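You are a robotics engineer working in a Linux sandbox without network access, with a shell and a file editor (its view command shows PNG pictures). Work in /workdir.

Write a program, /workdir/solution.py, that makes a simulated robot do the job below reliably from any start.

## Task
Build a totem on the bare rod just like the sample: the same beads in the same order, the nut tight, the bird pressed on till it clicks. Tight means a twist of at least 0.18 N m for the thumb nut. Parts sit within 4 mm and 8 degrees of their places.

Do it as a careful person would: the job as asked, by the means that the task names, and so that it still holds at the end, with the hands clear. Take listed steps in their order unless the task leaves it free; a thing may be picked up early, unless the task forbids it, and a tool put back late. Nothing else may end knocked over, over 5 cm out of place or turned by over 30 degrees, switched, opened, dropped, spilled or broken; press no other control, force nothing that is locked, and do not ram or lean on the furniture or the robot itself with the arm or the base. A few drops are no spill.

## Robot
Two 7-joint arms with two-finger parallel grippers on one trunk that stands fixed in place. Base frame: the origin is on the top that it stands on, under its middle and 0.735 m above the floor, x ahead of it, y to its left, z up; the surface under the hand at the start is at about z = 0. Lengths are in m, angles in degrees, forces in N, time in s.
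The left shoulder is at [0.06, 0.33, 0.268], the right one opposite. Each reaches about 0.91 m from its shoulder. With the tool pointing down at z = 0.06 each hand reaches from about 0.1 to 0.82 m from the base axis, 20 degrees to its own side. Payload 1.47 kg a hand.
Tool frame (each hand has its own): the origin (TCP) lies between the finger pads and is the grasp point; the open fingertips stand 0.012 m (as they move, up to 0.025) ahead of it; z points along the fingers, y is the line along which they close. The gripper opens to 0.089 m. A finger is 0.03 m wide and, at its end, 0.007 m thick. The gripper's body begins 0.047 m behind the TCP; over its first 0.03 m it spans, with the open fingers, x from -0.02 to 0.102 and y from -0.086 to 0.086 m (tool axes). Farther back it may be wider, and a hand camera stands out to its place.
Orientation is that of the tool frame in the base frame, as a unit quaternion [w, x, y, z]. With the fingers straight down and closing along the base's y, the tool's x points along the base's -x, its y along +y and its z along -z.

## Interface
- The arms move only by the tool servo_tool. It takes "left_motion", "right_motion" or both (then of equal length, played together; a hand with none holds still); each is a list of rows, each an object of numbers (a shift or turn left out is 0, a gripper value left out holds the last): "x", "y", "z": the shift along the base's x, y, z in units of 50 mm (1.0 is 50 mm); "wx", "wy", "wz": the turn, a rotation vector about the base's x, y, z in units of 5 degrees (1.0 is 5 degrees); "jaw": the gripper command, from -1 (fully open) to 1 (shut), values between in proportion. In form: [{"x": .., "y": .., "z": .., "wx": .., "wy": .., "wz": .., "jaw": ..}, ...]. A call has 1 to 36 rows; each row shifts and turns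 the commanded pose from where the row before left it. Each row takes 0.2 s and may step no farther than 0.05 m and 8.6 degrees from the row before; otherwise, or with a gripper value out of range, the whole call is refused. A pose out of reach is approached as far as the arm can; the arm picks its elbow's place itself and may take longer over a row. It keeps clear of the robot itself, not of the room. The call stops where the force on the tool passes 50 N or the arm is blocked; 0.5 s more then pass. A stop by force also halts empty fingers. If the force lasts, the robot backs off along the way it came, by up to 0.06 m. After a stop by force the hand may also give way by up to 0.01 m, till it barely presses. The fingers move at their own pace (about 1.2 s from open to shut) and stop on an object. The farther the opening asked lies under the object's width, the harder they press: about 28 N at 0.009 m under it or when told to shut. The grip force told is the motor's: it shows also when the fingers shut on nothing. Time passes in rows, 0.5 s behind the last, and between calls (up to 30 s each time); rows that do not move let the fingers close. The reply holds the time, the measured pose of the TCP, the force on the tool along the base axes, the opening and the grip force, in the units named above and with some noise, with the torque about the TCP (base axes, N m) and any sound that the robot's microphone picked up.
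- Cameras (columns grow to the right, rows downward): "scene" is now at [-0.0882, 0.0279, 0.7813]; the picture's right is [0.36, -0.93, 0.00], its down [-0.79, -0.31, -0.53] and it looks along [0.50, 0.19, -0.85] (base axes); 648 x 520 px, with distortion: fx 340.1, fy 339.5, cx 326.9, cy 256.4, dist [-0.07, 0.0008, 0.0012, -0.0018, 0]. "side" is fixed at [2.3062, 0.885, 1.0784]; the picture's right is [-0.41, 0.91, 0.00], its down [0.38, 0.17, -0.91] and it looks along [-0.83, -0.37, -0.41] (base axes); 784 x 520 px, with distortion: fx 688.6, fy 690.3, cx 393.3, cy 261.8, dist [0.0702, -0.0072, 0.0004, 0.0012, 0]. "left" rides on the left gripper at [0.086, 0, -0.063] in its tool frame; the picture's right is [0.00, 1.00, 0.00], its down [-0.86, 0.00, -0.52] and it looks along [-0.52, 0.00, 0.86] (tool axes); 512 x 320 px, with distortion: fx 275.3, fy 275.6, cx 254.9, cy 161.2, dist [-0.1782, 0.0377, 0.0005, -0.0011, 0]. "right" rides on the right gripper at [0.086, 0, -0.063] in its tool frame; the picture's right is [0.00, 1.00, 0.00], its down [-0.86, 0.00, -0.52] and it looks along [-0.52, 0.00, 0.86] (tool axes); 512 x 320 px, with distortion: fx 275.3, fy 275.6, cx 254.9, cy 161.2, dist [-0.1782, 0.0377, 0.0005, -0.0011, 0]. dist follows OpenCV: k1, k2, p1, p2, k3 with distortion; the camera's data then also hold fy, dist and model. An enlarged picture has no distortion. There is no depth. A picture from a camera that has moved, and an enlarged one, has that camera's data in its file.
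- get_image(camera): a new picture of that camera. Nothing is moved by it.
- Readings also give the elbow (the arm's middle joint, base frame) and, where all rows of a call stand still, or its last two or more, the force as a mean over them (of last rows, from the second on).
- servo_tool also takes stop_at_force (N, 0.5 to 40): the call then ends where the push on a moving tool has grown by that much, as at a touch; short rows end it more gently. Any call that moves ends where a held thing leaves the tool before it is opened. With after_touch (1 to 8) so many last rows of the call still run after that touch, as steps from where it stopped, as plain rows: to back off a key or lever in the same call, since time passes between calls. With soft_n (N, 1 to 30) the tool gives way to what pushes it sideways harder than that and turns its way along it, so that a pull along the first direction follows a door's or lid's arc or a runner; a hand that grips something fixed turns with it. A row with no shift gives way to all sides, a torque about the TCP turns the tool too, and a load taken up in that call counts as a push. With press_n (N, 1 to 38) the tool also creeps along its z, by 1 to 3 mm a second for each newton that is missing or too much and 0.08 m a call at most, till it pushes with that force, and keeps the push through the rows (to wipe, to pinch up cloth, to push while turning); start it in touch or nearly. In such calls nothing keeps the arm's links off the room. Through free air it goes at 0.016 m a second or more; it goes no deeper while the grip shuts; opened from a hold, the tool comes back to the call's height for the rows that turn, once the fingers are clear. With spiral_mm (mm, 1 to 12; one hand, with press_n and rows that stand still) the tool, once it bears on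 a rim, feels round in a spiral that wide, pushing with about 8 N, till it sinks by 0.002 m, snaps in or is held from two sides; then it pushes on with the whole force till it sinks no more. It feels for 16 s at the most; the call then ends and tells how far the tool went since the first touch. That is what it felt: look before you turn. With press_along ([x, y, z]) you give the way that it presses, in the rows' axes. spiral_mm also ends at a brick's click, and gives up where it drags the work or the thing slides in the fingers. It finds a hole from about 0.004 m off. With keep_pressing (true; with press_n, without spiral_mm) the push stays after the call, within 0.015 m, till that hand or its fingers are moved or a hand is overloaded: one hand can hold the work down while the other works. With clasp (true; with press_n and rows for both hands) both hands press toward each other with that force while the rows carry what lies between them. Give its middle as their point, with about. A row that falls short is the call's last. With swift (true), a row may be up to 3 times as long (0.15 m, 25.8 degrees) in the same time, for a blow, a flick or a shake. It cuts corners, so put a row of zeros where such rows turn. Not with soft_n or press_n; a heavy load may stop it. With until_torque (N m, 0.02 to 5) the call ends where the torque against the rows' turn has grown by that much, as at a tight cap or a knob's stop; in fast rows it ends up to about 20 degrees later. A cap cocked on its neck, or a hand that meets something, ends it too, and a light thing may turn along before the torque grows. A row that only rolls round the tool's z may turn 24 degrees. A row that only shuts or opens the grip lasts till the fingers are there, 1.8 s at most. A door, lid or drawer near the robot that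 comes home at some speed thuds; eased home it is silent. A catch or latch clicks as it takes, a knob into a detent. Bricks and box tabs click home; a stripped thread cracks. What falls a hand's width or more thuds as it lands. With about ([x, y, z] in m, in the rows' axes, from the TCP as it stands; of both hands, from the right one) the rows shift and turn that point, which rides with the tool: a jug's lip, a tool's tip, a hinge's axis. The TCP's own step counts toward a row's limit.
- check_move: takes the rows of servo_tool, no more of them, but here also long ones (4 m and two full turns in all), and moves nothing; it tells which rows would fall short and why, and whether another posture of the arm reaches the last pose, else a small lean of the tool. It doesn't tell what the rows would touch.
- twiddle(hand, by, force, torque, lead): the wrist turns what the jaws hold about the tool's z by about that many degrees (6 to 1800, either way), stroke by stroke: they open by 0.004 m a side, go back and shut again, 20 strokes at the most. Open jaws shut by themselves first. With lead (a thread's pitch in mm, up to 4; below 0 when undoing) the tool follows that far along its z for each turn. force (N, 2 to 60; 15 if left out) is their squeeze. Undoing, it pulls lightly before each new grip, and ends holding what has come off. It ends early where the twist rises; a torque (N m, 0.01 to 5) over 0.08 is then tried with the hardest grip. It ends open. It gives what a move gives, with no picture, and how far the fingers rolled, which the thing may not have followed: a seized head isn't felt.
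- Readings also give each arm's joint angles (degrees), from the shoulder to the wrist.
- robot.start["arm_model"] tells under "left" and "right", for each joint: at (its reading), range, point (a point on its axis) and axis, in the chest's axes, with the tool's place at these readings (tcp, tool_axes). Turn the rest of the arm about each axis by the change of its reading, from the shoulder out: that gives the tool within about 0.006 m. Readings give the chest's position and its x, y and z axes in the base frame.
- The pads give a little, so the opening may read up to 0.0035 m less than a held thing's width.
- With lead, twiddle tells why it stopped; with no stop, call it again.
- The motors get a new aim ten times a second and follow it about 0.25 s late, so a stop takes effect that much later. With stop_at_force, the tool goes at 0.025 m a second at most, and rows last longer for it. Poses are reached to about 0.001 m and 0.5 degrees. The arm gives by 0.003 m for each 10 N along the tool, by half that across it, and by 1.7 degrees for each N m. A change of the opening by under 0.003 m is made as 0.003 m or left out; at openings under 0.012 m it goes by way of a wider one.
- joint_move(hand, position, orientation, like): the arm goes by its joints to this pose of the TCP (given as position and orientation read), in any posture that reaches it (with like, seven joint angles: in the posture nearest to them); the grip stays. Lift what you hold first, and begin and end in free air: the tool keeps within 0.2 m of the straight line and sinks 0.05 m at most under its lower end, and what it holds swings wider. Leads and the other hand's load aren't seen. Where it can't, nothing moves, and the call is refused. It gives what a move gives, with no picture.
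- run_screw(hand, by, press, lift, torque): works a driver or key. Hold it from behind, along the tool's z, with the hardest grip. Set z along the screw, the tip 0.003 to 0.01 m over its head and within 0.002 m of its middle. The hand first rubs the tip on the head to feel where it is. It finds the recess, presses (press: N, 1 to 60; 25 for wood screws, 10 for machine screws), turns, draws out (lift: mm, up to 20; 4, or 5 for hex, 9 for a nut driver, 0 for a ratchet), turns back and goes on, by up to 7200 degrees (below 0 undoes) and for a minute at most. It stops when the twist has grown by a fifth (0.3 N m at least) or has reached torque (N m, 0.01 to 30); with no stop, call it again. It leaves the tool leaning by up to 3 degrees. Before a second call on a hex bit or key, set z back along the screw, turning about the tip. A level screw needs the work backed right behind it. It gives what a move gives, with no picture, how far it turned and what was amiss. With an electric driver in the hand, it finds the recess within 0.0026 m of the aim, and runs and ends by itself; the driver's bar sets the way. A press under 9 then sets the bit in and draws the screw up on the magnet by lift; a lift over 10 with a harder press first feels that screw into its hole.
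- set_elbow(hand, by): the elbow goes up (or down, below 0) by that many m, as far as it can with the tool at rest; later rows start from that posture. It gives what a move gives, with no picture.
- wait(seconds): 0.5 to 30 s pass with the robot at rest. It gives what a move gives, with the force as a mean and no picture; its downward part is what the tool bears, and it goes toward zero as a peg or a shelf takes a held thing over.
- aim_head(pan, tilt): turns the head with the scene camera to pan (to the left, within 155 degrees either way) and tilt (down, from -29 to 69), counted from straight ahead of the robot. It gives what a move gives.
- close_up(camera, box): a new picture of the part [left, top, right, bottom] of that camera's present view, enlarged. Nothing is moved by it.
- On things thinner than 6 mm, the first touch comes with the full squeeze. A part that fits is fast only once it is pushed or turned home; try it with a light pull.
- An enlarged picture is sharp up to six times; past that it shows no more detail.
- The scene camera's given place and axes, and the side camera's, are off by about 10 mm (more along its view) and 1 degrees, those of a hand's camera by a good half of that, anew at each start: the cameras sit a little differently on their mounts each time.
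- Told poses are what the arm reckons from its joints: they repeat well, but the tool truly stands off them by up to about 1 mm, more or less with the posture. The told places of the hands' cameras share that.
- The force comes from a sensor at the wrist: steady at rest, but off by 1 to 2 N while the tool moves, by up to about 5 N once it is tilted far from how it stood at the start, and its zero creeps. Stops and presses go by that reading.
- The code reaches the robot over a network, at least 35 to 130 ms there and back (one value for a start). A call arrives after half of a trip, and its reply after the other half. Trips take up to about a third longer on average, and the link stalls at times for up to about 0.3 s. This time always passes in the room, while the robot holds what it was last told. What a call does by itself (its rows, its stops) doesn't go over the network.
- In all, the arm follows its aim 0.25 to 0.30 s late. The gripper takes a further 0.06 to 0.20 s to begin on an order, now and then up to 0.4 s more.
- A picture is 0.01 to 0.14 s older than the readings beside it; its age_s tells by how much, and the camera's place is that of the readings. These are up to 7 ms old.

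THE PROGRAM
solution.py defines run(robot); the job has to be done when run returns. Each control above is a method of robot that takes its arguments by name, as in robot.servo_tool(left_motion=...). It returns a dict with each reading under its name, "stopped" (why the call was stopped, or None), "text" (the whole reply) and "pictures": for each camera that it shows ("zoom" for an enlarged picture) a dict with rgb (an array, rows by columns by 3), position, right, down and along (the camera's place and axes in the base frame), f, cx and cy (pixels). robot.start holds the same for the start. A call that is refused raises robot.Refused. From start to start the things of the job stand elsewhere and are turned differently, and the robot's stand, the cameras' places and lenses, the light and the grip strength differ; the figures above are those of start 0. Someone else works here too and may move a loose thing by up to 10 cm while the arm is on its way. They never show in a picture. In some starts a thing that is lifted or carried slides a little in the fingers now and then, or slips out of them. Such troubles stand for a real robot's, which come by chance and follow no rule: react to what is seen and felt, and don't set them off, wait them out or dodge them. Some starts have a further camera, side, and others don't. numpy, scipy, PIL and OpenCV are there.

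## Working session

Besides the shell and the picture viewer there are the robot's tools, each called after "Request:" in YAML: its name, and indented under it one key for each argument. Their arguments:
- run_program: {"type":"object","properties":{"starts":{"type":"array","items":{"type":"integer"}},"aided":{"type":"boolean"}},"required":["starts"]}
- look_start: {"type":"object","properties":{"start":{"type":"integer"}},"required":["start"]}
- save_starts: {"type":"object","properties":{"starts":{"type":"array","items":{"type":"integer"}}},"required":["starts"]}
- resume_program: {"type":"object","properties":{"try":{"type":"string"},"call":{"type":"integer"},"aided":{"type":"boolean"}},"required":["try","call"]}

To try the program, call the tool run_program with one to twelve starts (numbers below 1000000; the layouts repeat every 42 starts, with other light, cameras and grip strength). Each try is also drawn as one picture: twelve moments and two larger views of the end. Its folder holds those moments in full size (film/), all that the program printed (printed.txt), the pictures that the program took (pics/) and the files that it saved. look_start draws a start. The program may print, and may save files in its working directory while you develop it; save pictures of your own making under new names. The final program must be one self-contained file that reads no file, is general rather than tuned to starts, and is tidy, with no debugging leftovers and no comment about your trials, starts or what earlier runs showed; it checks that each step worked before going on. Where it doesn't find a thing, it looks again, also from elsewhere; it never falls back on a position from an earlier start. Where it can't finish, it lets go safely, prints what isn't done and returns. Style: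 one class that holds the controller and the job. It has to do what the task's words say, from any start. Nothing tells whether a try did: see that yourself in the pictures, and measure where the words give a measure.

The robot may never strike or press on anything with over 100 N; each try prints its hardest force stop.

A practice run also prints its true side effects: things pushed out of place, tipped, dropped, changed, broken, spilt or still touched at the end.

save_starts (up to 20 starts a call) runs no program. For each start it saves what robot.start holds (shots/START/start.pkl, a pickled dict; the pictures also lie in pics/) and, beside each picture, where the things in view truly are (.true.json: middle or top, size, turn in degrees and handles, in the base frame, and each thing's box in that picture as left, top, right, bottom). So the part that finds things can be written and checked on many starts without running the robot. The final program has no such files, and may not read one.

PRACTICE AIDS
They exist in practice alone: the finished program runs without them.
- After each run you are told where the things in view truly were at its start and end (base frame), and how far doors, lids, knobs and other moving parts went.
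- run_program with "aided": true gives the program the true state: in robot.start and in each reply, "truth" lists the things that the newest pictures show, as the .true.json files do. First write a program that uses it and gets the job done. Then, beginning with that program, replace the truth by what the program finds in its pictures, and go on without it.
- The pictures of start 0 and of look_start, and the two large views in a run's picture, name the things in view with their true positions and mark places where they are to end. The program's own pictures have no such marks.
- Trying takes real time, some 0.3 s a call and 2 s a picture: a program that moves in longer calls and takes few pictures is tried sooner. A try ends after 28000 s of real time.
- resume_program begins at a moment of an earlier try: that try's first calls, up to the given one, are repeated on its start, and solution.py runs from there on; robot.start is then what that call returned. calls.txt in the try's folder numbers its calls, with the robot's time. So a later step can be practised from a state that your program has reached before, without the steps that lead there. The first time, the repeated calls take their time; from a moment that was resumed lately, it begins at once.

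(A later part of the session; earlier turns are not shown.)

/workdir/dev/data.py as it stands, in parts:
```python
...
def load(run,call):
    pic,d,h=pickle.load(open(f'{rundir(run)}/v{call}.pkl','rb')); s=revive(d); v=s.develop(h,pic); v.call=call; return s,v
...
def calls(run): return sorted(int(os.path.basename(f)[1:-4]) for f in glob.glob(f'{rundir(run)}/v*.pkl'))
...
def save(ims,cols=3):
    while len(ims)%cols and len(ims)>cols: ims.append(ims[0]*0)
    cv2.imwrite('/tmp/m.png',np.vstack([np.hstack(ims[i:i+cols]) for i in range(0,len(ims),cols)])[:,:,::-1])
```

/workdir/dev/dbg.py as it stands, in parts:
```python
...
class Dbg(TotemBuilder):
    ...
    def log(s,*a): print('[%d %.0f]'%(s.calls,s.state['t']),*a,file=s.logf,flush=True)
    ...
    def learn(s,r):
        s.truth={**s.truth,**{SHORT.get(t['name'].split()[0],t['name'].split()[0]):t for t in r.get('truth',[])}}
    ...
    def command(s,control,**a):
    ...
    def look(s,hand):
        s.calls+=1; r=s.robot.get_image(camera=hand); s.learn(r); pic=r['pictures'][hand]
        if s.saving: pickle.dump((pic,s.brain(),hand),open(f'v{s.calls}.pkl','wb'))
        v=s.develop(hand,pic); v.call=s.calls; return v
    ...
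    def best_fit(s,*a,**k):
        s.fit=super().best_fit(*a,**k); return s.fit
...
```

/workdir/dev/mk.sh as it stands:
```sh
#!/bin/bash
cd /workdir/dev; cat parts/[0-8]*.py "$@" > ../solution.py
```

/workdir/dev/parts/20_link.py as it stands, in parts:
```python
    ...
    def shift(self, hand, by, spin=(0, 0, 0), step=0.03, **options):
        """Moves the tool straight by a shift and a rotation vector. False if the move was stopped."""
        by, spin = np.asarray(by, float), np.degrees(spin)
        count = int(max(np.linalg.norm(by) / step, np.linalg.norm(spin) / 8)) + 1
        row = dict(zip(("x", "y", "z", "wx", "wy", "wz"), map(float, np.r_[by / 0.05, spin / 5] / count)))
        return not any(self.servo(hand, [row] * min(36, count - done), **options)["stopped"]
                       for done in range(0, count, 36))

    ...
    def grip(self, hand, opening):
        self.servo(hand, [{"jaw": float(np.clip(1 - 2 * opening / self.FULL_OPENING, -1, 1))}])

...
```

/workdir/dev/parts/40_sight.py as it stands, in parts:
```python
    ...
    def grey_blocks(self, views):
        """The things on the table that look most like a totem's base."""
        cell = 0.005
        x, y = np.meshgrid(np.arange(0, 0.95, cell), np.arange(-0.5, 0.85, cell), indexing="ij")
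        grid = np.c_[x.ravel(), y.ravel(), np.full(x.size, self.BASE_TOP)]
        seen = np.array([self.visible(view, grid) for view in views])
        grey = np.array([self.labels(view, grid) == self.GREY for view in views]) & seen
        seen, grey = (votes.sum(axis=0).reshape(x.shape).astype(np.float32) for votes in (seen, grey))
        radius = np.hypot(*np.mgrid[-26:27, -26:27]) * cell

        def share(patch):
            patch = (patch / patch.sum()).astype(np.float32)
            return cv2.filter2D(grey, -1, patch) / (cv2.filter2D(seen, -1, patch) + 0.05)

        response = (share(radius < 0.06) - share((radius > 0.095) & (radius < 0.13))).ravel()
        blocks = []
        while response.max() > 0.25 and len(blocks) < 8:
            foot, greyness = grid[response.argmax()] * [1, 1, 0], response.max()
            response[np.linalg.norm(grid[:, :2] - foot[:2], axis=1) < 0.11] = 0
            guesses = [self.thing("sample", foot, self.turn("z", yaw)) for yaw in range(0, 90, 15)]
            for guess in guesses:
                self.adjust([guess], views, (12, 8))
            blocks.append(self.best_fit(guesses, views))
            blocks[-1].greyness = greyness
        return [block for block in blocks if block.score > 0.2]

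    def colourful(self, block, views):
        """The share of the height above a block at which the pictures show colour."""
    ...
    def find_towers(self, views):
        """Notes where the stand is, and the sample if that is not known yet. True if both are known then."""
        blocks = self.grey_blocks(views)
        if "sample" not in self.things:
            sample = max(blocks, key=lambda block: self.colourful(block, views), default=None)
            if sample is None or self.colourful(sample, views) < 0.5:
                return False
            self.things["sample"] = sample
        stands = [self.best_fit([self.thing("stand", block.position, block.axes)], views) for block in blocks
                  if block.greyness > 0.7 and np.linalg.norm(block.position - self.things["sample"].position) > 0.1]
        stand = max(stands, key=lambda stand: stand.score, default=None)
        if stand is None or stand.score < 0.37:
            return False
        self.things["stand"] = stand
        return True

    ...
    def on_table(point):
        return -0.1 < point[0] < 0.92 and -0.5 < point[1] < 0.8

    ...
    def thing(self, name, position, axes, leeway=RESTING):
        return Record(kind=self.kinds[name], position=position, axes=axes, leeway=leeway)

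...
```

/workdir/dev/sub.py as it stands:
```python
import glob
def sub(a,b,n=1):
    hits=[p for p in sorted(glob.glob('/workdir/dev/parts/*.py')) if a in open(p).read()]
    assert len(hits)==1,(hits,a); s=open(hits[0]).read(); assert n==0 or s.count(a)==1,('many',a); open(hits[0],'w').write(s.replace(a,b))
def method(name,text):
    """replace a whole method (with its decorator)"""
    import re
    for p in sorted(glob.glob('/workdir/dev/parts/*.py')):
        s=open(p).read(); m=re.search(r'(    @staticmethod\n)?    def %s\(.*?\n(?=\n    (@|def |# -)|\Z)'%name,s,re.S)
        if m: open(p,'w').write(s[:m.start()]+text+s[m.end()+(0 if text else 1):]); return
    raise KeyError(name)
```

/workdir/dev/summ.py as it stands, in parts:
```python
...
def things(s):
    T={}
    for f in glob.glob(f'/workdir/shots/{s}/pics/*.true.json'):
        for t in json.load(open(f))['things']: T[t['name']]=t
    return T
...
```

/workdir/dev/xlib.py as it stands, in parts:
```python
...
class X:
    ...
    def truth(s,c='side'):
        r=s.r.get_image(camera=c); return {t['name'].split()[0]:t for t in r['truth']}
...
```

Request:
run_program:
  starts: [0,1,5,17,22,24,29,31]
  aided: true

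```text
start 0: the program ran to its end; ended at 671 s after 326 calls; force stops 0; side effects: none; picture: runs/034_start0/film.png
truly, at the start (base frame, m): totem stand middle [0.339, 0.158, 0.144], turned -91.0 degrees; ball bead middle [0.47, 0.013, 0.02], turned 29.0 degrees; saucer bead middle [0.477, 0.2, 0.009], turned 7.0 degrees; melon bead middle [0.387, 0.281, 0.018], turned 13.0 degrees; drum bead middle [0.248, -0.004, 0.015], turned -17.0 degrees; diamond bead middle [0.472, 0.111, 0.015], turned -104.0 degrees; bell bead middle [0.552, 0.381, 0.017], turned 34.0 degrees; berry bead middle [0.381, 0.002, 0.014], turned -138.0 degrees; thumb nut middle [0.226, 0.185, 0.007], turned -20.0 degrees; bird finial middle [0.576, 0.155, 0.012], turned 113.0 degrees; barrel bead middle [0.47, -0.06, 0.023], turned 90.0 degrees; cone bead middle [0.56, 0.04, 0.016], turned 90.0 degrees; sample totem middle [0.105, 0.196, 0.163], turned 91.0 degrees
truly, at the end (base frame, m): totem stand middle [0.339, 0.158, 0.144], turned -91.0 degrees; ball bead middle [0.34, 0.158, 0.065], turned 3.0 degrees; saucer bead middle [0.34, 0.158, 0.094], turned 73.0 degrees; melon bead middle [0.34, 0.159, 0.121], turned -147.0 degrees; drum bead middle [0.339, 0.157, 0.154], turned 29.0 degrees; diamond bead middle [0.339, 0.158, 0.184], turned -123.0 degrees; bell bead middle [0.338, 0.159, 0.216], turned 28.0 degrees; berry bead middle [0.339, 0.159, 0.246], turned -172.0 degrees; thumb nut middle [0.339, 0.158, 0.267], turned -108.0 degrees; bird finial middle [0.339, 0.159, 0.303], turned -60.0 degrees

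start 1: the program ran to its end; ended at 124 s after 71 calls; force stops 0; side effects: none; picture: runs/034_start1/film.png
truly, at the start (base frame, m): totem stand middle [0.334, 0.337, 0.144], turned 99.0 degrees; ball bead middle [0.47, 0.385, 0.02], turned 126.0 degrees; saucer bead middle [0.377, 0.473, 0.009], turned 20.0 degrees; melon bead middle [0.509, 0.498, 0.018], turned -72.0 degrees; drum bead middle [0.186, 0.327, 0.015], turned -78.0 degrees; diamond bead middle [0.291, 0.175, 0.015], turned 96.0 degrees; bell bead middle [0.489, 0.577, 0.017], turned 14.0 degrees; berry bead middle [0.252, 0.481, 0.014], turned 25.0 degrees; thumb nut middle [0.444, 0.173, 0.007], turned 83.0 degrees; bird finial middle [0.176, 0.477, 0.012], turned 98.0 degrees; sample totem middle [0.048, 0.491, 0.163], turned 125.0 degrees
truly, at the end (base frame, m): totem stand middle [0.334, 0.337, 0.144], turned 99.0 degrees; ball bead middle [0.47, 0.385, 0.02], turned 126.0 degrees; saucer bead middle [0.377, 0.473, 0.009], turned 20.0 degrees; melon bead middle [0.509, 0.498, 0.018], turned -72.0 degrees; bell bead middle [0.489, 0.577, 0.017], turned 14.0 degrees; berry bead middle [0.252, 0.481, 0.014], turned 25.0 degrees; thumb nut middle [0.444, 0.173, 0.007], turned 83.0 degrees; bird finial middle [0.176, 0.477, 0.012], turned 98.0 degrees; sample totem middle [0.048, 0.491, 0.163], turned 125.0 degrees
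The totem is not done: the sample could not be read. On the rod: nothing.

start 5: the program ran to its end; ended at 826 s after 501 calls; force stops 0; side effects: totem teal ball on the floor; picture: runs/034_start5/film.png
truly, at the start (base frame, m): totem stand middle [0.462, 0.167, 0.144], turned 48.0 degrees; ball bead middle [0.664, 0.057, 0.02], turned -71.0 degrees; saucer bead middle [0.308, 0.221, 0.009], turned 130.0 degrees; melon bead middle [0.563, 0.06, 0.018], turned -45.0 degrees; drum bead middle [0.388, -0.089, 0.015], turned -112.0 degrees; diamond bead middle [0.209, 0.042, 0.015], turned 52.0 degrees; bell bead middle [0.629, 0.205, 0.017], turned -11.0 degrees; berry bead middle [0.427, 0.317, 0.014], turned 78.0 degrees; thumb nut middle [0.387, -0.196, 0.007], turned -30.0 degrees; bird finial middle [0.766, 0.176, 0.012], turned -79.0 degrees; sample totem middle [0.37, 0.445, 0.163], turned 33.0 degrees; barrel bead middle [0.361, -0.021, 0.023], turned 45.0 degrees; cone bead middle [0.495, -0.014, 0.016], turned 45.0 degrees
truly, at the end (base frame, m): totem stand middle [0.462, 0.167, 0.144], turned 48.0 degrees; ball bead middle [0.808, -0.54, -0.715], turned -143.0 degrees; saucer bead middle [0.308, 0.221, 0.009], turned 130.0 degrees; melon bead middle [0.563, 0.06, 0.018], turned -45.0 degrees; drum bead middle [0.388, -0.089, 0.015], turned -112.0 degrees; diamond bead middle [0.209, 0.042, 0.015], turned 52.0 degrees; bell bead middle [0.629, 0.205, 0.017], turned -11.0 degrees; berry bead middle [0.427, 0.317, 0.014], turned 78.0 degrees; thumb nut middle [0.387, -0.196, 0.007], turned -30.0 degrees; bird finial middle [0.766, 0.176, 0.012], turned -79.0 degrees; sample totem middle [0.37, 0.445, 0.163], turned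 33.0 degrees
The ball: the lift was stopped.
The ball: it was not found.
The ball: it was not found.
The ball: it was not found.
The ball: it was not found.
The ball: it was not found.
The ball: it was not found.
The ball: it was not found.
The ball: it was not found.
The ball: it was not found.
The totem is not done: the ball is not on the rod. On the rod: nothing.

start 17: the program ran to its end; ended at 622 s after 330 calls; force stops 0; side effects: none; picture: runs/034_start17/film.png
truly, at the start (base frame, m): totem stand middle [0.339, 0.075, 0.144], turned -94.0 degrees; ball bead middle [0.56, -0.05, 0.02], turned 34.0 degrees; saucer bead middle [0.468, 0.342, 0.009], turned -106.0 degrees; melon bead middle [0.373, 0.351, 0.018], turned -166.0 degrees; drum bead middle [0.483, 0.075, 0.015], turned -53.0 degrees; diamond bead middle [0.526, -0.149, 0.015], turned -164.0 degrees; bell bead middle [0.549, 0.247, 0.017], turned -178.0 degrees; berry bead middle [0.38, -0.064, 0.014], turned -56.0 degrees; thumb nut middle [0.456, 0.246, 0.007], turned 4.0 degrees; bird finial middle [0.562, 0.169, 0.012], turned -30.0 degrees; barrel bead middle [0.47, -0.06, 0.023], turned 90.0 degrees; cone bead middle [0.56, 0.04, 0.016], turned 90.0 degrees; sample totem middle [0.162, 0.187, 0.163], turned 111.0 degrees
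truly, at the end (base frame, m): totem stand middle [0.339, 0.075, 0.144], turned -93.0 degrees; ball bead middle [0.339, 0.075, 0.065], turned 147.0 degrees; saucer bead middle [0.339, 0.075, 0.094], turned -110.0 degrees; melon bead middle [0.339, 0.076, 0.121], turned 136.0 degrees; drum bead middle [0.339, 0.075, 0.154], turned -13.0 degrees; diamond bead middle [0.339, 0.075, 0.184], turned 19.0 degrees; bell bead middle [0.338, 0.077, 0.216], turned 141.0 degrees; berry bead middle [0.339, 0.075, 0.246], turned -37.0 degrees; thumb nut middle [0.339, 0.075, 0.267], turned -98.0 degrees; bird finial middle [0.338, 0.076, 0.303], turned -20.0 degrees
The melon: it moved, or something is in the way.
The melon: it is no longer where it was.

start 22: the program ran to its end; ended at 603 s after 321 calls; force stops 0; side effects: none; picture: runs/034_start22/film.png
truly, at the start (base frame, m): totem stand middle [0.377, 0.19, 0.144], turned 46.0 degrees; ball bead middle [0.54, 0.112, 0.02], turned 135.0 degrees; saucer bead middle [0.537, 0.223, 0.009], turned 103.0 degrees; melon bead middle [0.624, 0.083, 0.018], turned 61.0 degrees; drum bead middle [0.455, 0.301, 0.015], turned 82.0 degrees; diamond bead middle [0.292, 0.093, 0.015], turned -157.0 degrees; bell bead middle [0.721, 0.193, 0.017], turned -6.0 degrees; berry bead middle [0.424, 0.025, 0.014], turned 36.0 degrees; thumb nut middle [0.287, -0.051, 0.007], turned -167.0 degrees; bird finial middle [0.611, 0.292, 0.012], turned -123.0 degrees; barrel bead middle [0.361, -0.021, 0.023], turned 45.0 degrees; sample totem middle [0.38, 0.455, 0.163], turned 85.0 degrees; cone bead middle [0.495, -0.014, 0.016], turned 45.0 degrees
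truly, at the end (base frame, m): totem stand middle [0.377, 0.19, 0.144], turned 45.0 degrees; ball bead middle [0.378, 0.191, 0.065], turned 169.0 degrees; saucer bead middle [0.378, 0.19, 0.094], turned 82.0 degrees; melon bead middle [0.377, 0.191, 0.121], turned 77.0 degrees; drum bead middle [0.377, 0.191, 0.154], turned 78.0 degrees; diamond bead middle [0.377, 0.19, 0.184], turned -135.0 degrees; bell bead middle [0.376, 0.191, 0.216], turned 80.0 degrees; berry bead middle [0.376, 0.19, 0.246], turned 52.0 degrees; thumb nut middle [0.377, 0.19, 0.267], turned -179.0 degrees; bird finial middle [0.376, 0.191, 0.303], turned -39.0 degrees; sample totem middle [0.38, 0.455, 0.163], turned 85.0 degrees

start 24: the program ran to its end; ended at 810 s after 400 calls; force stops 0; side effects: none; picture: runs/034_start24/film.png
truly, at the start (base frame, m): totem stand middle [0.308, 0.144, 0.144], turned -111.0 degrees; ball bead middle [0.475, -0.166, 0.02], turned -146.0 degrees; saucer bead middle [0.458, 0.303, 0.009], turned 94.0 degrees; melon bead middle [0.465, 0.028, 0.018], turned 111.0 degrees; drum bead middle [0.259, -0.034, 0.015], turned 34.0 degrees; diamond bead middle [0.449, 0.166, 0.015], turned 134.0 degrees; bell bead middle [0.586, 0.379, 0.017], turned -123.0 degrees; berry bead middle [0.277, 0.285, 0.014], turned -29.0 degrees; thumb nut middle [0.534, 0.181, 0.007], turned 156.0 degrees; bird finial middle [0.595, -0.037, 0.012], turned 101.0 degrees; barrel bead middle [0.47, -0.06, 0.023], turned 90.0 degrees; cone bead middle [0.56, 0.04, 0.016], turned 90.0 degrees; sample totem middle [0.1, 0.171, 0.163], turned 114.0 degrees
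truly, at the end (base frame, m): totem stand middle [0.307, 0.146, 0.144], turned -111.0 degrees; ball bead middle [0.307, 0.147, 0.065], turned 93.0 degrees; saucer bead middle [0.307, 0.146, 0.094], turned 86.0 degrees; melon bead middle [0.307, 0.146, 0.121], turned 26.0 degrees; drum bead middle [0.307, 0.146, 0.154], turned 82.0 degrees; diamond bead middle [0.306, 0.145, 0.184], turned 149.0 degrees; bell bead middle [0.306, 0.147, 0.216], turned -158.0 degrees; berry bead middle [0.306, 0.145, 0.246], turned 4.0 degrees; thumb nut middle [0.307, 0.146, 0.267], turned 146.0 degrees; bird finial middle [0.307, 0.147, 0.303], turned -100.0 degrees

start 29: the program ran to its end; ended at 625 s after 323 calls; force stops 0; side effects: none; picture: runs/034_start29/film.png
truly, at the start (base frame, m): totem stand middle [0.421, 0.144, 0.144], turned 99.0 degrees; ball bead middle [0.366, 0.011, 0.02], turned -142.0 degrees; saucer bead middle [0.275, 0.084, 0.009], turned 178.0 degrees; melon bead middle [0.26, 0.164, 0.018], turned 114.0 degrees; drum bead middle [0.454, -0.19, 0.015], turned -166.0 degrees; diamond bead middle [0.538, 0.148, 0.015], turned 90.0 degrees; bell bead middle [0.323, 0.409, 0.017], turned -11.0 degrees; berry bead middle [0.405, 0.317, 0.014], turned -53.0 degrees; thumb nut middle [0.285, -0.143, 0.007], turned 109.0 degrees; bird finial middle [0.533, 0.285, 0.012], turned -41.0 degrees; barrel bead middle [0.47, -0.06, 0.023], turned 90.0 degrees; cone bead middle [0.56, 0.04, 0.016], turned 90.0 degrees; sample totem middle [0.126, 0.167, 0.163], turned 117.0 degrees
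truly, at the end (base frame, m): totem stand middle [0.422, 0.142, 0.144], turned 98.0 degrees; ball bead middle [0.423, 0.142, 0.065], turned -163.0 degrees; saucer bead middle [0.422, 0.142, 0.094], turned -179.0 degrees; melon bead middle [0.421, 0.143, 0.121], turned 156.0 degrees; drum bead middle [0.421, 0.142, 0.154], turned -41.0 degrees; diamond bead middle [0.421, 0.143, 0.184], turned 136.0 degrees; bell bead middle [0.422, 0.142, 0.216], turned -17.0 degrees; berry bead middle [0.422, 0.142, 0.246], turned -71.0 degrees; thumb nut middle [0.422, 0.142, 0.267], turned 101.0 degrees; bird finial middle [0.421, 0.142, 0.303], turned 20.0 degrees

start 31: the program ran to its end; ended at 642 s after 332 calls; force stops 0; side effects: none; picture: runs/034_start31/film.png
truly, at the start (base frame, m): totem stand middle [0.468, 0.266, 0.144], turned 37.0 degrees; ball bead middle [0.426, -0.125, 0.02], turned -167.0 degrees; saucer bead middle [0.599, 0.397, 0.009], turned -150.0 degrees; melon bead middle [0.683, 0.186, 0.018], turned 176.0 degrees; drum bead middle [0.344, 0.08, 0.015], turned -34.0 degrees; diamond bead middle [0.295, 0.309, 0.015], turned 169.0 degrees; bell bead middle [0.81, 0.272, 0.017], turned -41.0 degrees; berry bead middle [0.683, 0.32, 0.014], turned -106.0 degrees; thumb nut middle [0.299, -0.03, 0.007], turned -83.0 degrees; bird finial middle [0.63, 0.045, 0.012], turned 116.0 degrees; sample totem middle [0.345, 0.452, 0.163], turned 53.0 degrees; barrel bead middle [0.396, 0.014, 0.023], turned 45.0 degrees; cone bead middle [0.53, 0.021, 0.016], turned 45.0 degrees
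truly, at the end (base frame, m): totem stand middle [0.466, 0.268, 0.144], turned 37.0 degrees; ball bead middle [0.465, 0.269, 0.065], turned -43.0 degrees; saucer bead middle [0.465, 0.267, 0.094], turned -141.0 degrees; melon bead middle [0.465, 0.267, 0.121], turned -100.0 degrees; drum bead middle [0.466, 0.268, 0.154], turned -47.0 degrees; diamond bead middle [0.466, 0.269, 0.184], turned 49.0 degrees; bell bead middle [0.466, 0.268, 0.216], turned 84.0 degrees; berry bead middle [0.466, 0.267, 0.246], turned -147.0 degrees; thumb nut middle [0.466, 0.268, 0.267], turned -129.0 degrees; bird finial middle [0.467, 0.268, 0.303], turned -161.0 degrees; sample totem middle [0.345, 0.452, 0.163], turned 53.0 degrees
```

```bash
cd /workdir/runs; grep -v "^$" 034_start1/log.txt | cut -c1-200 | tail -14; echo; head -30 034_start5/log.txt | cut -c1-260; echo; for s in 0 17 22 24 29 31; do echo == $s; grep -E "caught|pressed|snapped|TROUBLE|heard|REFUSED" 034_start$s/log.txt | cut -c1-170; done
```

```text
[1 2]    servo r [0.6648, -0.33, 0.3973] F [0.0, -0.1, -0.2] T [0.02, -0.01, 0.0] o 0.0888 0.0  ['right hand out of reach, approached as far as the arm can: row 7 (row 7: joint 7 at its end (1 is at t
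[49 87] survey samp 0.22/884 stan 0.59/1 diam 0.89/0 drum 0.87/2 barr 0.85/0 ball 0.77/1 cone 0.75/0 sauc 0.74/2 berr 0.74/1 melo 0.70/2 bell 0.67/1 nut 0.65/1 bird 0.56/2 MISSING set() [array([ 4.6, 
[51 92] read 51 drum
[55 99] read 55 melon bell drum
[57 101] read 57 drum
[63 112] read 63 drum
[65 113] read 65 drum
[68 118] read 68 drum
[71 124] end cpu 19

[48 85] survey samp 0.69/2 stan 0.68/2 diam 0.74/2 sauc 0.73/2 ball 0.70/1 berr 0.68/1 bell 0.65/1 barr 0.65/1 melo 0.64/0 cone 0.58/1 bird 0.55/2 drum 0.52/2 nut 0.57/2 MISSING set() [array([ 4. , -1.8, -3.2]), array([ 2.1, -2.4,  6.5])]
[51 94] read 51 ball saucer melon drum diamond bell berry
[53 96] read 53 ball saucer melon drum diamond bell berry
[53 96] ==== CKPT ball cpu 21
[57 104] approach ball left tilt 0 cpu 2
[64 111]    servo l [0.6641, 0.0563, 0.1077] F [0.2, -0.3, 0.2] T [0.04, 0.03, 0.0] o 0.0248 1.4 stopped in row 3 (left hand): the held thing left the tool; the commanded pose is now the measured one 
[64 111] TROUBLE the lift was stopped
[65 114]    wait l [0.6639, 0.0562, 0.1073] F [0.2, -0.1, 0.0] T [0.01, 0.03, 0.01] o 0.0 22.3  ['heard: thud']
[65 114] ==== CKPT search cpu 24
[67 116]   on_rod ball 67 False 0.02 [-0.3  0.5  1.2]
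[69 117]   on_rod ball 69 False 0.02 [-0.5  0.4  1.4]
[71 119]   on_rod ball 71 False 0.01 [-0.1 -0.1  0.2]
[74 124]   on_rod ball 74 False 0.01 [-0.9 -0.3  1.9]
[77 128]   on_rod ball 77 False 0.01 [-0. -0. -0.]
[81 136]   on_rod ball 81 False 0.01 [-0.4  0.2  0.2]
[83 141]   on_rod ball 83 False 0.01 [ 0.1 -0.3 -0. ]
[86 146]   on_rod ball 86 False 0.02 [-0.4  0.1 -0.2]
[92 157]   on_rod ball 92 False 0.01 [0.  0.1 0.1]
[94 158]   on_rod ball 94 False 0.01 [0.3 0.5 0.7]
[94 158]   confirm bird 94 True 0.55 err [-0.7 -1.4  0.8] tilt 84
[97 163]   on_rod ball 97 False 0.00 [0. 0. 0.]
[99 165]   on_rod ball 99 False 0.01 [-0.8  0.2  1.8]
[102 169]   on_rod ball 102 False 0.01 [0.6 0.1 0.4]
[102 169]   confirm drum 102 True 0.48 err [ 0.9 -2.4  0. ] tilt 0
[102 169]   confirm nut 102 True 0.46 err [ 1.4 -3.   0. ] tilt 0
[105 173]   on_rod ball 105 False 0.01 [0.4 0.6 0.7]
[105 173]   confirm nut 105 False 0.39 err [ 1.9 -2.   0. ] tilt 0
[105 173] ==== CKPT search cpu 40
[113 192]   on_rod ball 113 False 0.01 [ 0.  -0.1 -0. ]
[117 200]   on_rod ball 117 False 0.02 [-0.6  0.5  1.7]

== 0
[309 653]   caught True
[319 661]    servo l [0.3475, 0.1628, 0.3167] F [-2.7, 5.2, 20.5] T [0.04, 0.03, 0.08] o 0.062 27.3  ['heard: snap']
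[319 661]   pressed 2.1 [-2.7  5.2 20.5] True
[322 665] snapped True
== 17
[124 194] TROUBLE it is no longer where it was
[315 606]   caught True
[325 615]    servo l [0.3415, 0.0834, 0.3162] F [-2.5, 0.4, 17.7] T [-0.17, 0.2, -0.25] o 0.062 28.0  ['heard: snap']
[325 615]   pressed 1.5 [-2.5  0.4 17.7] True
[328 618] snapped True
== 22
[301 580]   caught False
[305 586]   caught True
[315 594]    servo l [0.3825, 0.1972, 0.315] F [2.0, 0.5, 20.5] T [-0.04, 0.02, 0.17] o 0.062 27.6  ['heard: snap']
[315 594]   pressed 2.3 [ 2.   0.5 20.5] True
[318 597] snapped True
== 24
[377 784]   caught True
[392 797]    servo r [0.3158, 0.1453, 0.3133] F [3.2, 2.8, 17.2] T [0.07, 0.37, 0.77] o 0.062 27.3  ['heard: snap']
[392 797]   pressed 3.0 [ 3.2  2.8 17.2] True
[395 800] snapped True
== 29
[304 607]   caught True
[317 618]    servo l [0.4196, 0.1505, 0.316] F [-2.9, -1.9, 17.6] T [-0.27, 0.06, 0.01] o 0.0619 27.2  ['heard: snap']
[317 618]   pressed 2.1 [-2.9 -1.9 17.6] True
[320 621] snapped True
== 31
[317 626]   caught True
[326 634]    servo l [0.469, 0.2599, 0.3145] F [-2.3, -0.8, 17.3] T [0.29, 0.11, 0.08] o 0.0619 27.3  ['heard: snap']
[326 634]   pressed 1.8 [-2.3 -0.8 17.3] True
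[329 637] snapped True
```

View /workdir/runs/034_start31/film.png

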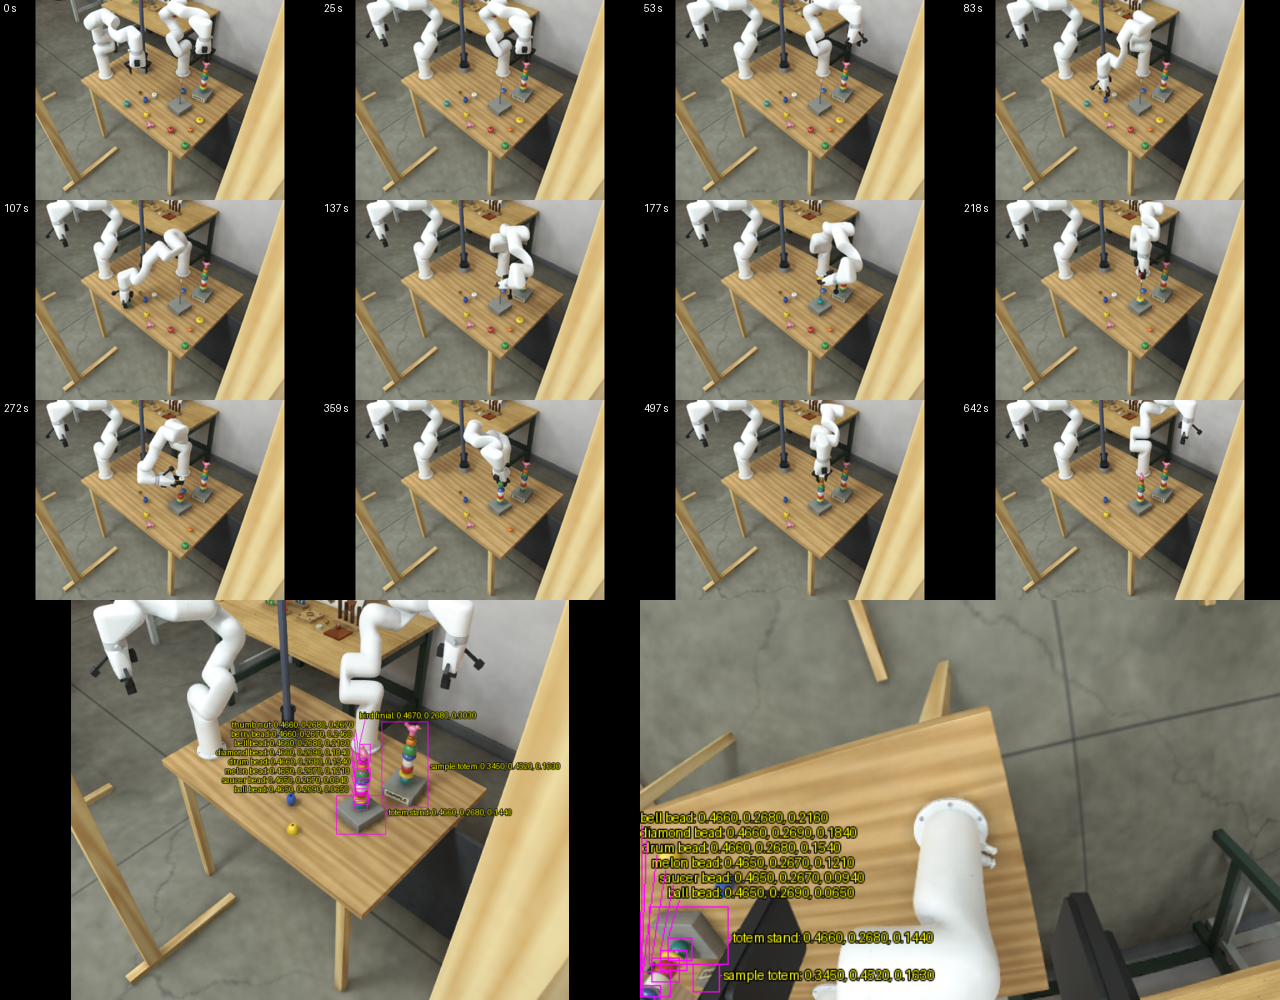

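```bash
cd /workdir/runs; grep -r "left the tool" --include=printed.txt --include=log.txt . | cut -c1-210 | head -30; sed -n 56,67p 034_start5/calls.txt; cd ../dev; cat > t.py <<'E'
from data import *
ims=[]
for c in calls('034_start1')[:2]:
    s,v=load('034_start1',c); ims.append(v.rgb.clip(0,255).astype(np.uint8))
V=[load('034_start1',c)[1] for c in calls('034_start1')[:2]]; s=load('034_start1',calls('034_start1')[0])[0]
for b in s.grey_blocks(V): print(b.position.round(3),'%.2f grey %.2f colourful %.2f'%(b.score,b.greyness,s.colourful(b,V)))
for c in (63,67):
    try: s,v=load('034_start5',c); ims.append(v.rgb.clip(0,255).astype(np.uint8))
    except Exception as e: print(e)
print(calls('034_start1')[:8],calls('034_start5')[10:20]); save(ims,2)
E
python3 t.py
```

```text
./023_start14/printed.txt:72 joint l 94.8 [0.4835, 0.3183, 0.2982] F [-0.2, -0.1, 0.2] T [0.0, -0.03, 0.0] o 0.0444 0.1 ['stopped (left hand): the held thing left the tool; the commanded pose is now the measure
./034_start5/log.txt:[64 111]    servo l [0.6641, 0.0563, 0.1077] F [0.2, -0.3, 0.2] T [0.04, 0.03, 0.0] o 0.0248 1.4 stopped in row 3 (left hand): the held thing left the tool; the commanded pose is now the me
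./023_start5/printed.txt:52 joint l 68.6 [0.6631, 0.057, 0.1064] F [0.1, -0.2, 0.1] T [0.02, 0.01, 0.0] o 0.0 3.2 ['stopped (left hand): the held thing left the tool; the commanded pose is now the measured one'
56 102.4 s joint_move
57 103.6 s joint_move
58 103.6 s get_image
59 104.8 s servo_tool
60 107.4 s servo_tool
61 107.5 s get_image
62 109.5 s servo_tool
63 109.6 s get_image
64 111.0 s servo_tool
65 113.6 s wait
66 115.8 s joint_move
67 115.9 s get_image
[ 0.338  0.331 -0.   ] 0.68 grey 0.94 colourful 0.08
[ 1.015 -0.244  0.   ] 0.49 grey 0.90 colourful 0.00
[ 0.058  0.492 -0.   ] 0.50 grey 0.80 colourful 0.55
[ 0.057  0.33  -0.   ] 0.31 grey 0.66 colourful 0.00
[ 0.582 -0.214  0.   ] 0.22 grey 0.63 colourful 0.67
[ 0.617 -0.326  0.   ] 0.49 grey 0.52 colourful 0.00
[ 0.607  0.465 -0.   ] 0.21 grey 0.45 colourful 0.14
[4, 8, 16, 19, 22, 25, 32, 34] [45, 48, 51, 53, 58, 61, 63, 67, 69, 71]
```

View /tmp/m.png

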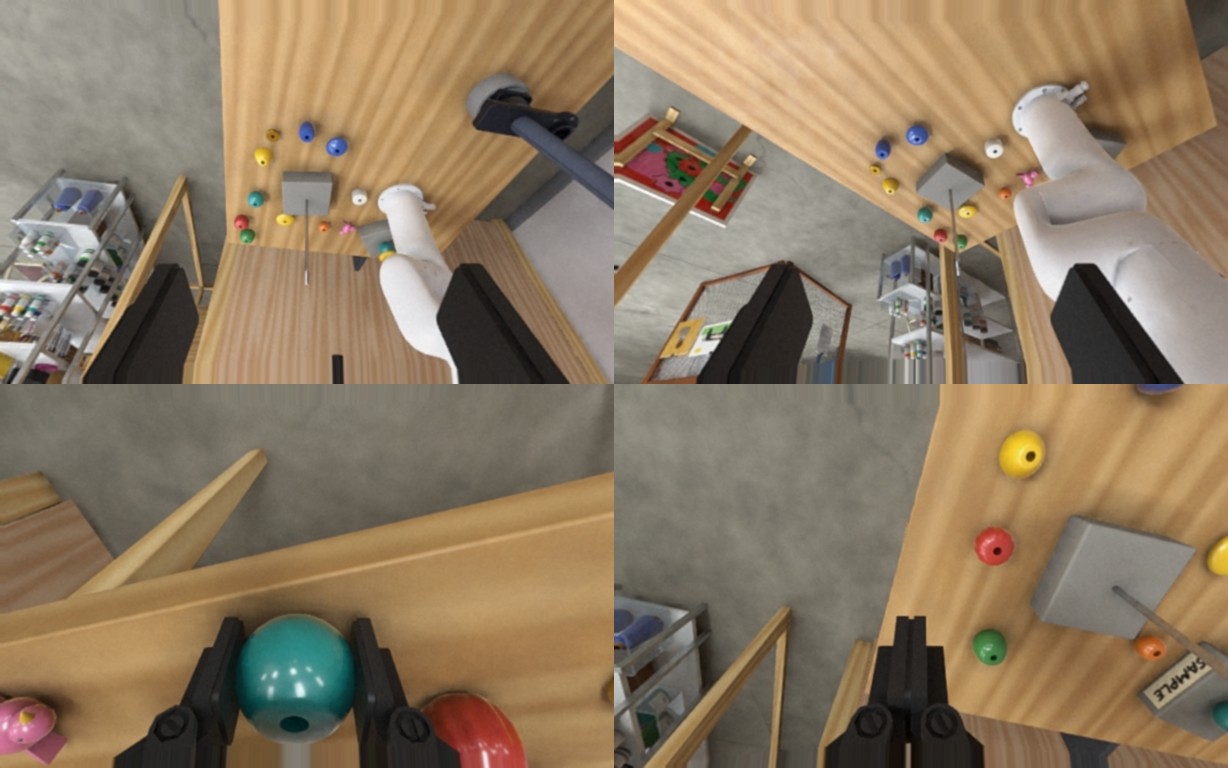

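```bash
cd /workdir/dev; sed -n '/^52 joint/,+12p' ../runs/023_start5/printed.txt | cut -c1-200; cat > t.py <<'E'
from data import *
for d in sorted(glob.glob('/workdir/runs/032_*'))+sorted(glob.glob('/workdir/runs/031_*'))+['/workdir/runs/034_start1']:
    C=calls(d); L=[load(d,c) for c in C[:6]]; n=next(i for i,(s,v) in enumerate(L) if v.hand=='left'); V=[v for s,v in L[:n]]; s=L[0][0]; T=load(d,C[7])[0].truth
    out={'sample':[],'stand':[],'x':[]}
    for b in s.grey_blocks(V):
        k=next((m for m in('sample','stand') if np.linalg.norm(b.position[:2]-T[m]['centre'][:2])<.03),'x')
        c=s.colourful(b,V); st=s.best_fit([s.thing('stand',b.position,b.axes)],V).score
        if k!='x' or c>.3 or b.greyness>.7: out[k].append('%.2f/%.2f/%.2f/%.2f'%(b.score,b.greyness,c,st))
    print(d[-11:],n,*[k+' '+' '.join(v) for k,v in out.items()])
E
python3 t.py
```

```text
52 joint l 68.6 [0.6631, 0.057, 0.1064] F [0.1, -0.2, 0.1] T [0.02, 0.01, 0.0] o 0.0 3.2 ['stopped (left hand): the held thing left the tool; the commanded pose is now the measured one']
Traceback (most recent call last):
  File "solution.py", line 500, in run
    H=s.held[h].kind.height; s.over(h,.288+.035+H/2); s.shot(h,n+'_over'); t=s.truth[n]
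                             ~~~~~~^^^^^^^^^^^^^^^^^
  File "solution.py", line 451, in over
    i=s.go(h,p,R,np.zeros(len(R)),back=np.array([0,0,down]),spare=('stand',))
  File "solution.py", line 437, in go
    def go(s,h,p,R,cost,**kw): return s.reach([h],p,R,cost,**kw)[1]
/032_start0 2 sample 0.63/0.68/0.81/0.49 stand 0.74/0.97/0.05/0.69 x 
/032_start1 2 sample 0.52/0.81/0.50/0.48 stand 0.69/0.94/0.08/0.60 x 0.57/0.90/0.00/0.41
032_start15 2 sample 0.46/0.80/0.80/0.38 stand 0.48/0.91/0.01/0.46 x 0.23/0.79/0.00/0.23
032_start17 2 sample 0.56/0.66/0.80/0.44 stand 0.61/0.94/0.05/0.66 x 
032_start24 2 sample 0.52/0.63/0.82/0.46 stand 0.66/0.95/0.12/0.64 x 
032_start28 2 sample 0.62/0.74/0.78/0.47 stand 0.60/0.88/0.00/0.51 x 0.26/0.78/0.00/0.29
032_start29 2 sample 0.59/0.65/0.79/0.49 stand 0.76/0.95/0.07/0.67 x 
032_start30 2 sample 0.68/0.82/0.76/0.52 stand 0.57/0.95/0.11/0.56 x 
032_start31 2 sample 0.49/0.77/0.82/0.41 stand 0.53/0.96/0.08/0.44 x 0.24/0.82/0.00/0.23
032_start33 2 sample 0.47/0.66/0.77/0.41 stand 0.62/0.97/0.16/0.54 x 
032_start40 2 sample 0.73/0.83/0.82/0.47 stand 0.68/0.95/0.13/0.63 x 0.22/0.83/0.00/0.22
/032_start5 2 sample 0.68/0.82/0.79/0.46 stand 0.70/0.97/0.00/0.68 x 0.30/0.81/0.00/0.24
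/031_start0 2 sample 0.61/0.67/0.81/0.48 stand 0.73/0.97/0.05/0.69 x 
031_start19 2 sample 0.68/0.83/0.78/0.50 stand 0.62/0.95/0.06/0.65 x 0.30/0.81/0.00/0.27
031_start22 2 sample 0.66/0.79/0.78/0.47 stand 0.80/0.92/0.11/0.74 x 0.27/0.77/0.00/0.28
/031_start3 2 sample 0.68/0.82/0.81/0.49 stand 0.59/0.97/0.04/0.52 x 0.26/0.76/0.00/0.27
/034_start1 2 sample 0.50/0.80/0.55/0.50 stand 0.68/0.94/0.08/0.59 x 0.49/0.90/0.00/0.44 0.22/0.63/0.67/0.26
```

```bash
cd /workdir/dev; cat > e.py <<'E'
from sub import *
sub('''            sample = max(blocks, key=lambda block: self.colourful(block, views), default=None)
            if sample is None or self.colourful(sample, views) < 0.5:
                return False
            self.things["sample"] = sample
''','''            evidence = [block.score * self.colourful(block, views) for block in blocks]
            if max(evidence, default=0) < 0.5 / len(views) ** 0.6:
                return False
            self.things["sample"] = blocks[np.argmax(evidence)]
''')
sub("return [block for block in blocks if block.score > 0.2]","return [block for block in blocks if block.score > 0.3 and self.on_table(block.position)]")
E
python3 e.py; cat > r_x.py <<'E'
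def run(robot):
    b=Dbg(robot,resume='/workdir/runs/034_start5/53_ball.ckpt'); b.verbose=True; h='left'
    b.grip(h,OPEN); b.look(h); b.log(b.truth['ball']['centre'])
    b.shift(h,0.08*b.UP)
    for i in range(4):
        r=robot.get_image(camera=h); b.learn(r); b.log(r['t'] if 't' in r else '',b.truth['ball']['centre'],b.truth['ball']['tilt'])
    b.command('wait',seconds=2); b.look(h); b.log(b.truth['ball']['centre'],b.truth['ball']['tilt'])
OPEN=0.0445
E
./mk.sh dbg.py r_x.py
```

```text
(no output)
```

Request:
resume_program:
  try: "034_start5"
  call: 61
  aided: true

```text
start 5: the program ran to its end; ended at 114 s after 9 calls; force stops 0; side effects: none; picture: runs/035_start5/film.png
truly, at the start (base frame, m): totem stand middle [0.462, 0.167, 0.144], turned 48.0 degrees; ball bead middle [0.664, 0.057, 0.02], turned -71.0 degrees; saucer bead middle [0.308, 0.221, 0.009], turned 130.0 degrees; melon bead middle [0.563, 0.06, 0.018], turned -45.0 degrees; drum bead middle [0.388, -0.089, 0.015], turned -112.0 degrees; diamond bead middle [0.209, 0.042, 0.015], turned 52.0 degrees; bell bead middle [0.629, 0.205, 0.017], turned -11.0 degrees; berry bead middle [0.427, 0.317, 0.014], turned 78.0 degrees; thumb nut middle [0.387, -0.196, 0.007], turned -30.0 degrees; bird finial middle [0.766, 0.176, 0.012], turned -79.0 degrees; sample totem middle [0.37, 0.445, 0.163], turned 33.0 degrees; barrel bead middle [0.361, -0.021, 0.023], turned 45.0 degrees; cone bead middle [0.495, -0.014, 0.016], turned 45.0 degrees
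truly, at the end (base frame, m): totem stand middle [0.462, 0.167, 0.144], turned 48.0 degrees; ball bead middle [0.652, 0.05, 0.02], turned -72.0 degrees; saucer bead middle [0.308, 0.221, 0.009], turned 130.0 degrees; melon bead middle [0.563, 0.06, 0.018], turned -45.0 degrees; drum bead middle [0.388, -0.089, 0.015], turned -112.0 degrees; diamond bead middle [0.209, 0.042, 0.015], turned 52.0 degrees; bell bead middle [0.629, 0.205, 0.017], turned -11.0 degrees; berry bead middle [0.427, 0.317, 0.014], turned 78.0 degrees; thumb nut middle [0.387, -0.196, 0.007], turned -30.0 degrees; bird finial middle [0.766, 0.176, 0.012], turned -79.0 degrees; cone bead middle [0.495, -0.014, 0.016], turned 45.0 degrees; barrel bead middle [0.361, -0.021, 0.023], turned 45.0 degrees
```

```bash
cd /workdir/runs; cut -c1-250 035_start5/log.txt
```

```text
[54 109]    servo l [0.6639, 0.0561, 0.0261] F [0.3, -0.1, 0.6] T [-0.01, 0.06, 0.0] o 0.0467 17.7  
[55 109] [0.663, 0.057, 0.02]
[56 111]    servo l [0.664, 0.0562, 0.1072] F [0.2, -0.2, 0.5] T [0.02, 0.02, 0.0] o 0.044 0.1 stopped in row 3 (left hand): the held thing left the tool; the commanded pose is now the measured one 
[56 111]  [0.652, 0.05, 0.02] 0
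[56 111]  [0.652, 0.05, 0.02] 0
[56 111]  [0.652, 0.05, 0.02] 0
[56 111]  [0.652, 0.05, 0.02] 0
[57 114]    wait l [0.664, 0.0562, 0.1071] F [0.1, -0.2, 0.2] T [0.02, 0.01, 0.0] o 0.044 0.3  
[58 114] [0.652, 0.05, 0.02] 0
```

```bash
cd /workdir/dev; cat > shifts.py <<'E'
from data import *
for d in sorted(glob.glob(f'/workdir/runs/{sys.argv[1]}_*')):
    last=None; out=[]
    for c in calls(d):
        pic,b,h=pickle.load(open(f'{d}/v{c}.pkl','rb')); t=b['truth'].get('stand')
        if not t: continue
        p=np.r_[np.array(t['centre'][:2])*1000,t['yaw']]
        if last is not None and np.abs(p-last).max()>.5: out.append((c,len(b['threaded']),(p-last).round().tolist()))
        last=p
    print(d[-11:],out)
E
python3 shifts.py 034; cd ../runs; awk '/CKPT ball/,/CKPT drum/' 034_start31/log.txt | cut -c1-190 | grep -vE "load|confirm|CKPT"
```

```text
/034_start0 []
/034_start1 []
034_start17 [(182, 3, [0.0, 0.0, 1.0])]
034_start22 [(170, 3, [0.0, 0.0, -1.0])]
034_start24 [(115, 0, [-2.0, 1.0, -2.0]), (185, 2, [0.0, -1.0, 0.0]), (241, 3, [-1.0, 1.0, 1.0]), (357, 8, [1.0, 1.0, 1.0]), (395, 8, [1.0, 0.0, 0.0])]
034_start29 [(175, 3, [1.0, -2.0, -1.0])]
034_start31 [(90, 0, [-1.0, 1.0, 0.0]), (153, 2, [0.0, 1.0, 0.0]), (182, 3, [-1.0, 0.0, 0.0])]
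/034_start5 []
[58 104] approach ball left tilt 0 cpu 1
[71 119]   tip 69 0.78 [-0.3  0.1 -0.7] lean -0 err [-1.4  0.4 -0.8] REL(tool) [-1.7 -1.5  1.4]
[74 124]    servo l [0.4664, 0.2662, 0.3131] F [1.7, 0.2, -0.2] T [-0.06, -0.02, 0.0] o 0.0473 27.0 stopped in row 8 (left hand): FORCE 
[76 128]   swivel 2 [-0.06 -0.09  0.  ]
[77 129]    servo l [0.4664, 0.2663, 0.2937] F [1.4, 0.3, -1.2] T [-0.07, -0.04, -0.01] o 0.0473 27.0 stopped in row 2 (left hand): FORCE 
[78 131]    servo l [0.4669, 0.2663, 0.2727] F [4.5, -0.3, -2.7] T [-0.05, 0.06, 0.01] o 0.0473 27.7 stopped in row 1 (left hand): FORCE 
[79 133]   swivel 54 [-0.37  0.12 -0.05]
[80 134]   swivel 4 [-0.22  0.21 -0.04]
[81 136]    servo l [0.4716, 0.2687, 0.2633] F [4.3, -0.7, -2.1] T [-0.13, 0.27, -0.05] o 0.0473 26.8 stopped in row 1 (left hand): FORCE 
[82 137]    servo l [0.4716, 0.2686, 0.2481] F [4.2, -1.0, -2.8] T [-0.06, 0.19, -0.09] o 0.0473 26.9 stopped in row 1 (left hand): FORCE 
[83 138]   swivel 2 [-0.65 -0.03 -0.01]
[84 139]   swivel 2 [-0.08  0.21 -0.04]
[85 140]   swivel 2 [-0.56  0.02 -0.06]
[86 141]   swivel 2 [-0.09  0.2   0.  ]
[87 148]   let go, above seat 6 lean 50 F [ 3.7 -0.5 -0.2]
[90 151]   on_rod ball 90 True 0.74 [-0.9  1.9  0.9]
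[93 157] approach saucer left tilt 0 cpu 2
[105 168]   tip 103 0.82 [-0.2  1.4 -0.2] lean 0 err [-0.2  0.7 -0.4] REL(tool) [ 1.8 -0.2 -0.8]
[110 177]   swivel 54 [-0.14  0.23  0.  ]
[111 178]   swivel 4 [-0.16  0.24 -0.01]
[112 179]   swivel 2 [-0.18  0.27 -0.01]
[113 179]   swivel 2 [-0.17  0.22  0.05]
[114 180]   swivel 2 [-0.12  0.18 -0.01]
[115 181]   swivel 2 [-0.17  0.09 -0.01]
[116 182]    servo l [0.4774, 0.2737, 0.2844] F [1.2, -1.1, -6.4] T [-0.13, 0.13, -0.01] o 0.0559 27.2 stopped in row 1 (left hand): FORCE 
[117 183]    servo l [0.4775, 0.2739, 0.285] F [0.1, -0.8, -2.8] T [-0.17, 0.2, -0.02] o 0.0559 26.9 stopped in row 1 (left hand): FORCE 
[118 184]    servo l [0.4774, 0.2736, 0.284] F [1.0, -0.5, -4.5] T [-0.14, 0.19, -0.06] o 0.0559 26.6 stopped in row 1 (left hand): FORCE 
[119 185]   swivel 2 [-0.31 -0.01  0.02]
[120 186]   swivel 2 [-0.16  0.15  0.  ]
[121 189]    servo l [0.4775, 0.2736, 0.2296] F [0.3, -1.2, -6.3] T [-0.13, 0.03, 0.01] o 0.0559 27.0 stopped in row 3 (left hand): FORCE 
[122 195]   let go, above seat 8 lean 50 F [-1.6 -1.5  2. ]
[125 198]   on_rod saucer 125 True 0.77 [-1.2  0.7  0.4]
[128 203] approach melon left tilt 0 cpu 1
[141 217]   tip 139 0.79 [-0.7  1.5 -0.1] lean -0 err [-0.7  0.8 -0.3] REL(tool) [1.3 0.8 0.1]
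[146 227]   swivel 80 [-0.01  0.09  0.13]
[147 228]   swivel 4 [0.08 0.08 0.08]
[148 230]    servo l [0.4687, 0.2604, 0.2555] F [0.8, -0.5, -1.5] T [0.14, 0.04, 0.06] o 0.0463 27.7 stopped in row 1 (left hand): FORCE 
[149 232]    servo l [0.4686, 0.26, 0.2209] F [1.7, -0.9, -1.1] T [0.17, 0.05, 0.06] o 0.0463 27.4 stopped in row 2 (left hand): FORCE 
[150 236]   let go, above seat 5 lean -75 F [ 2.1 -2.6 -0.7]
[153 239]   on_rod melon 153 True 0.66 [-0.9  1.1  2.4]
```

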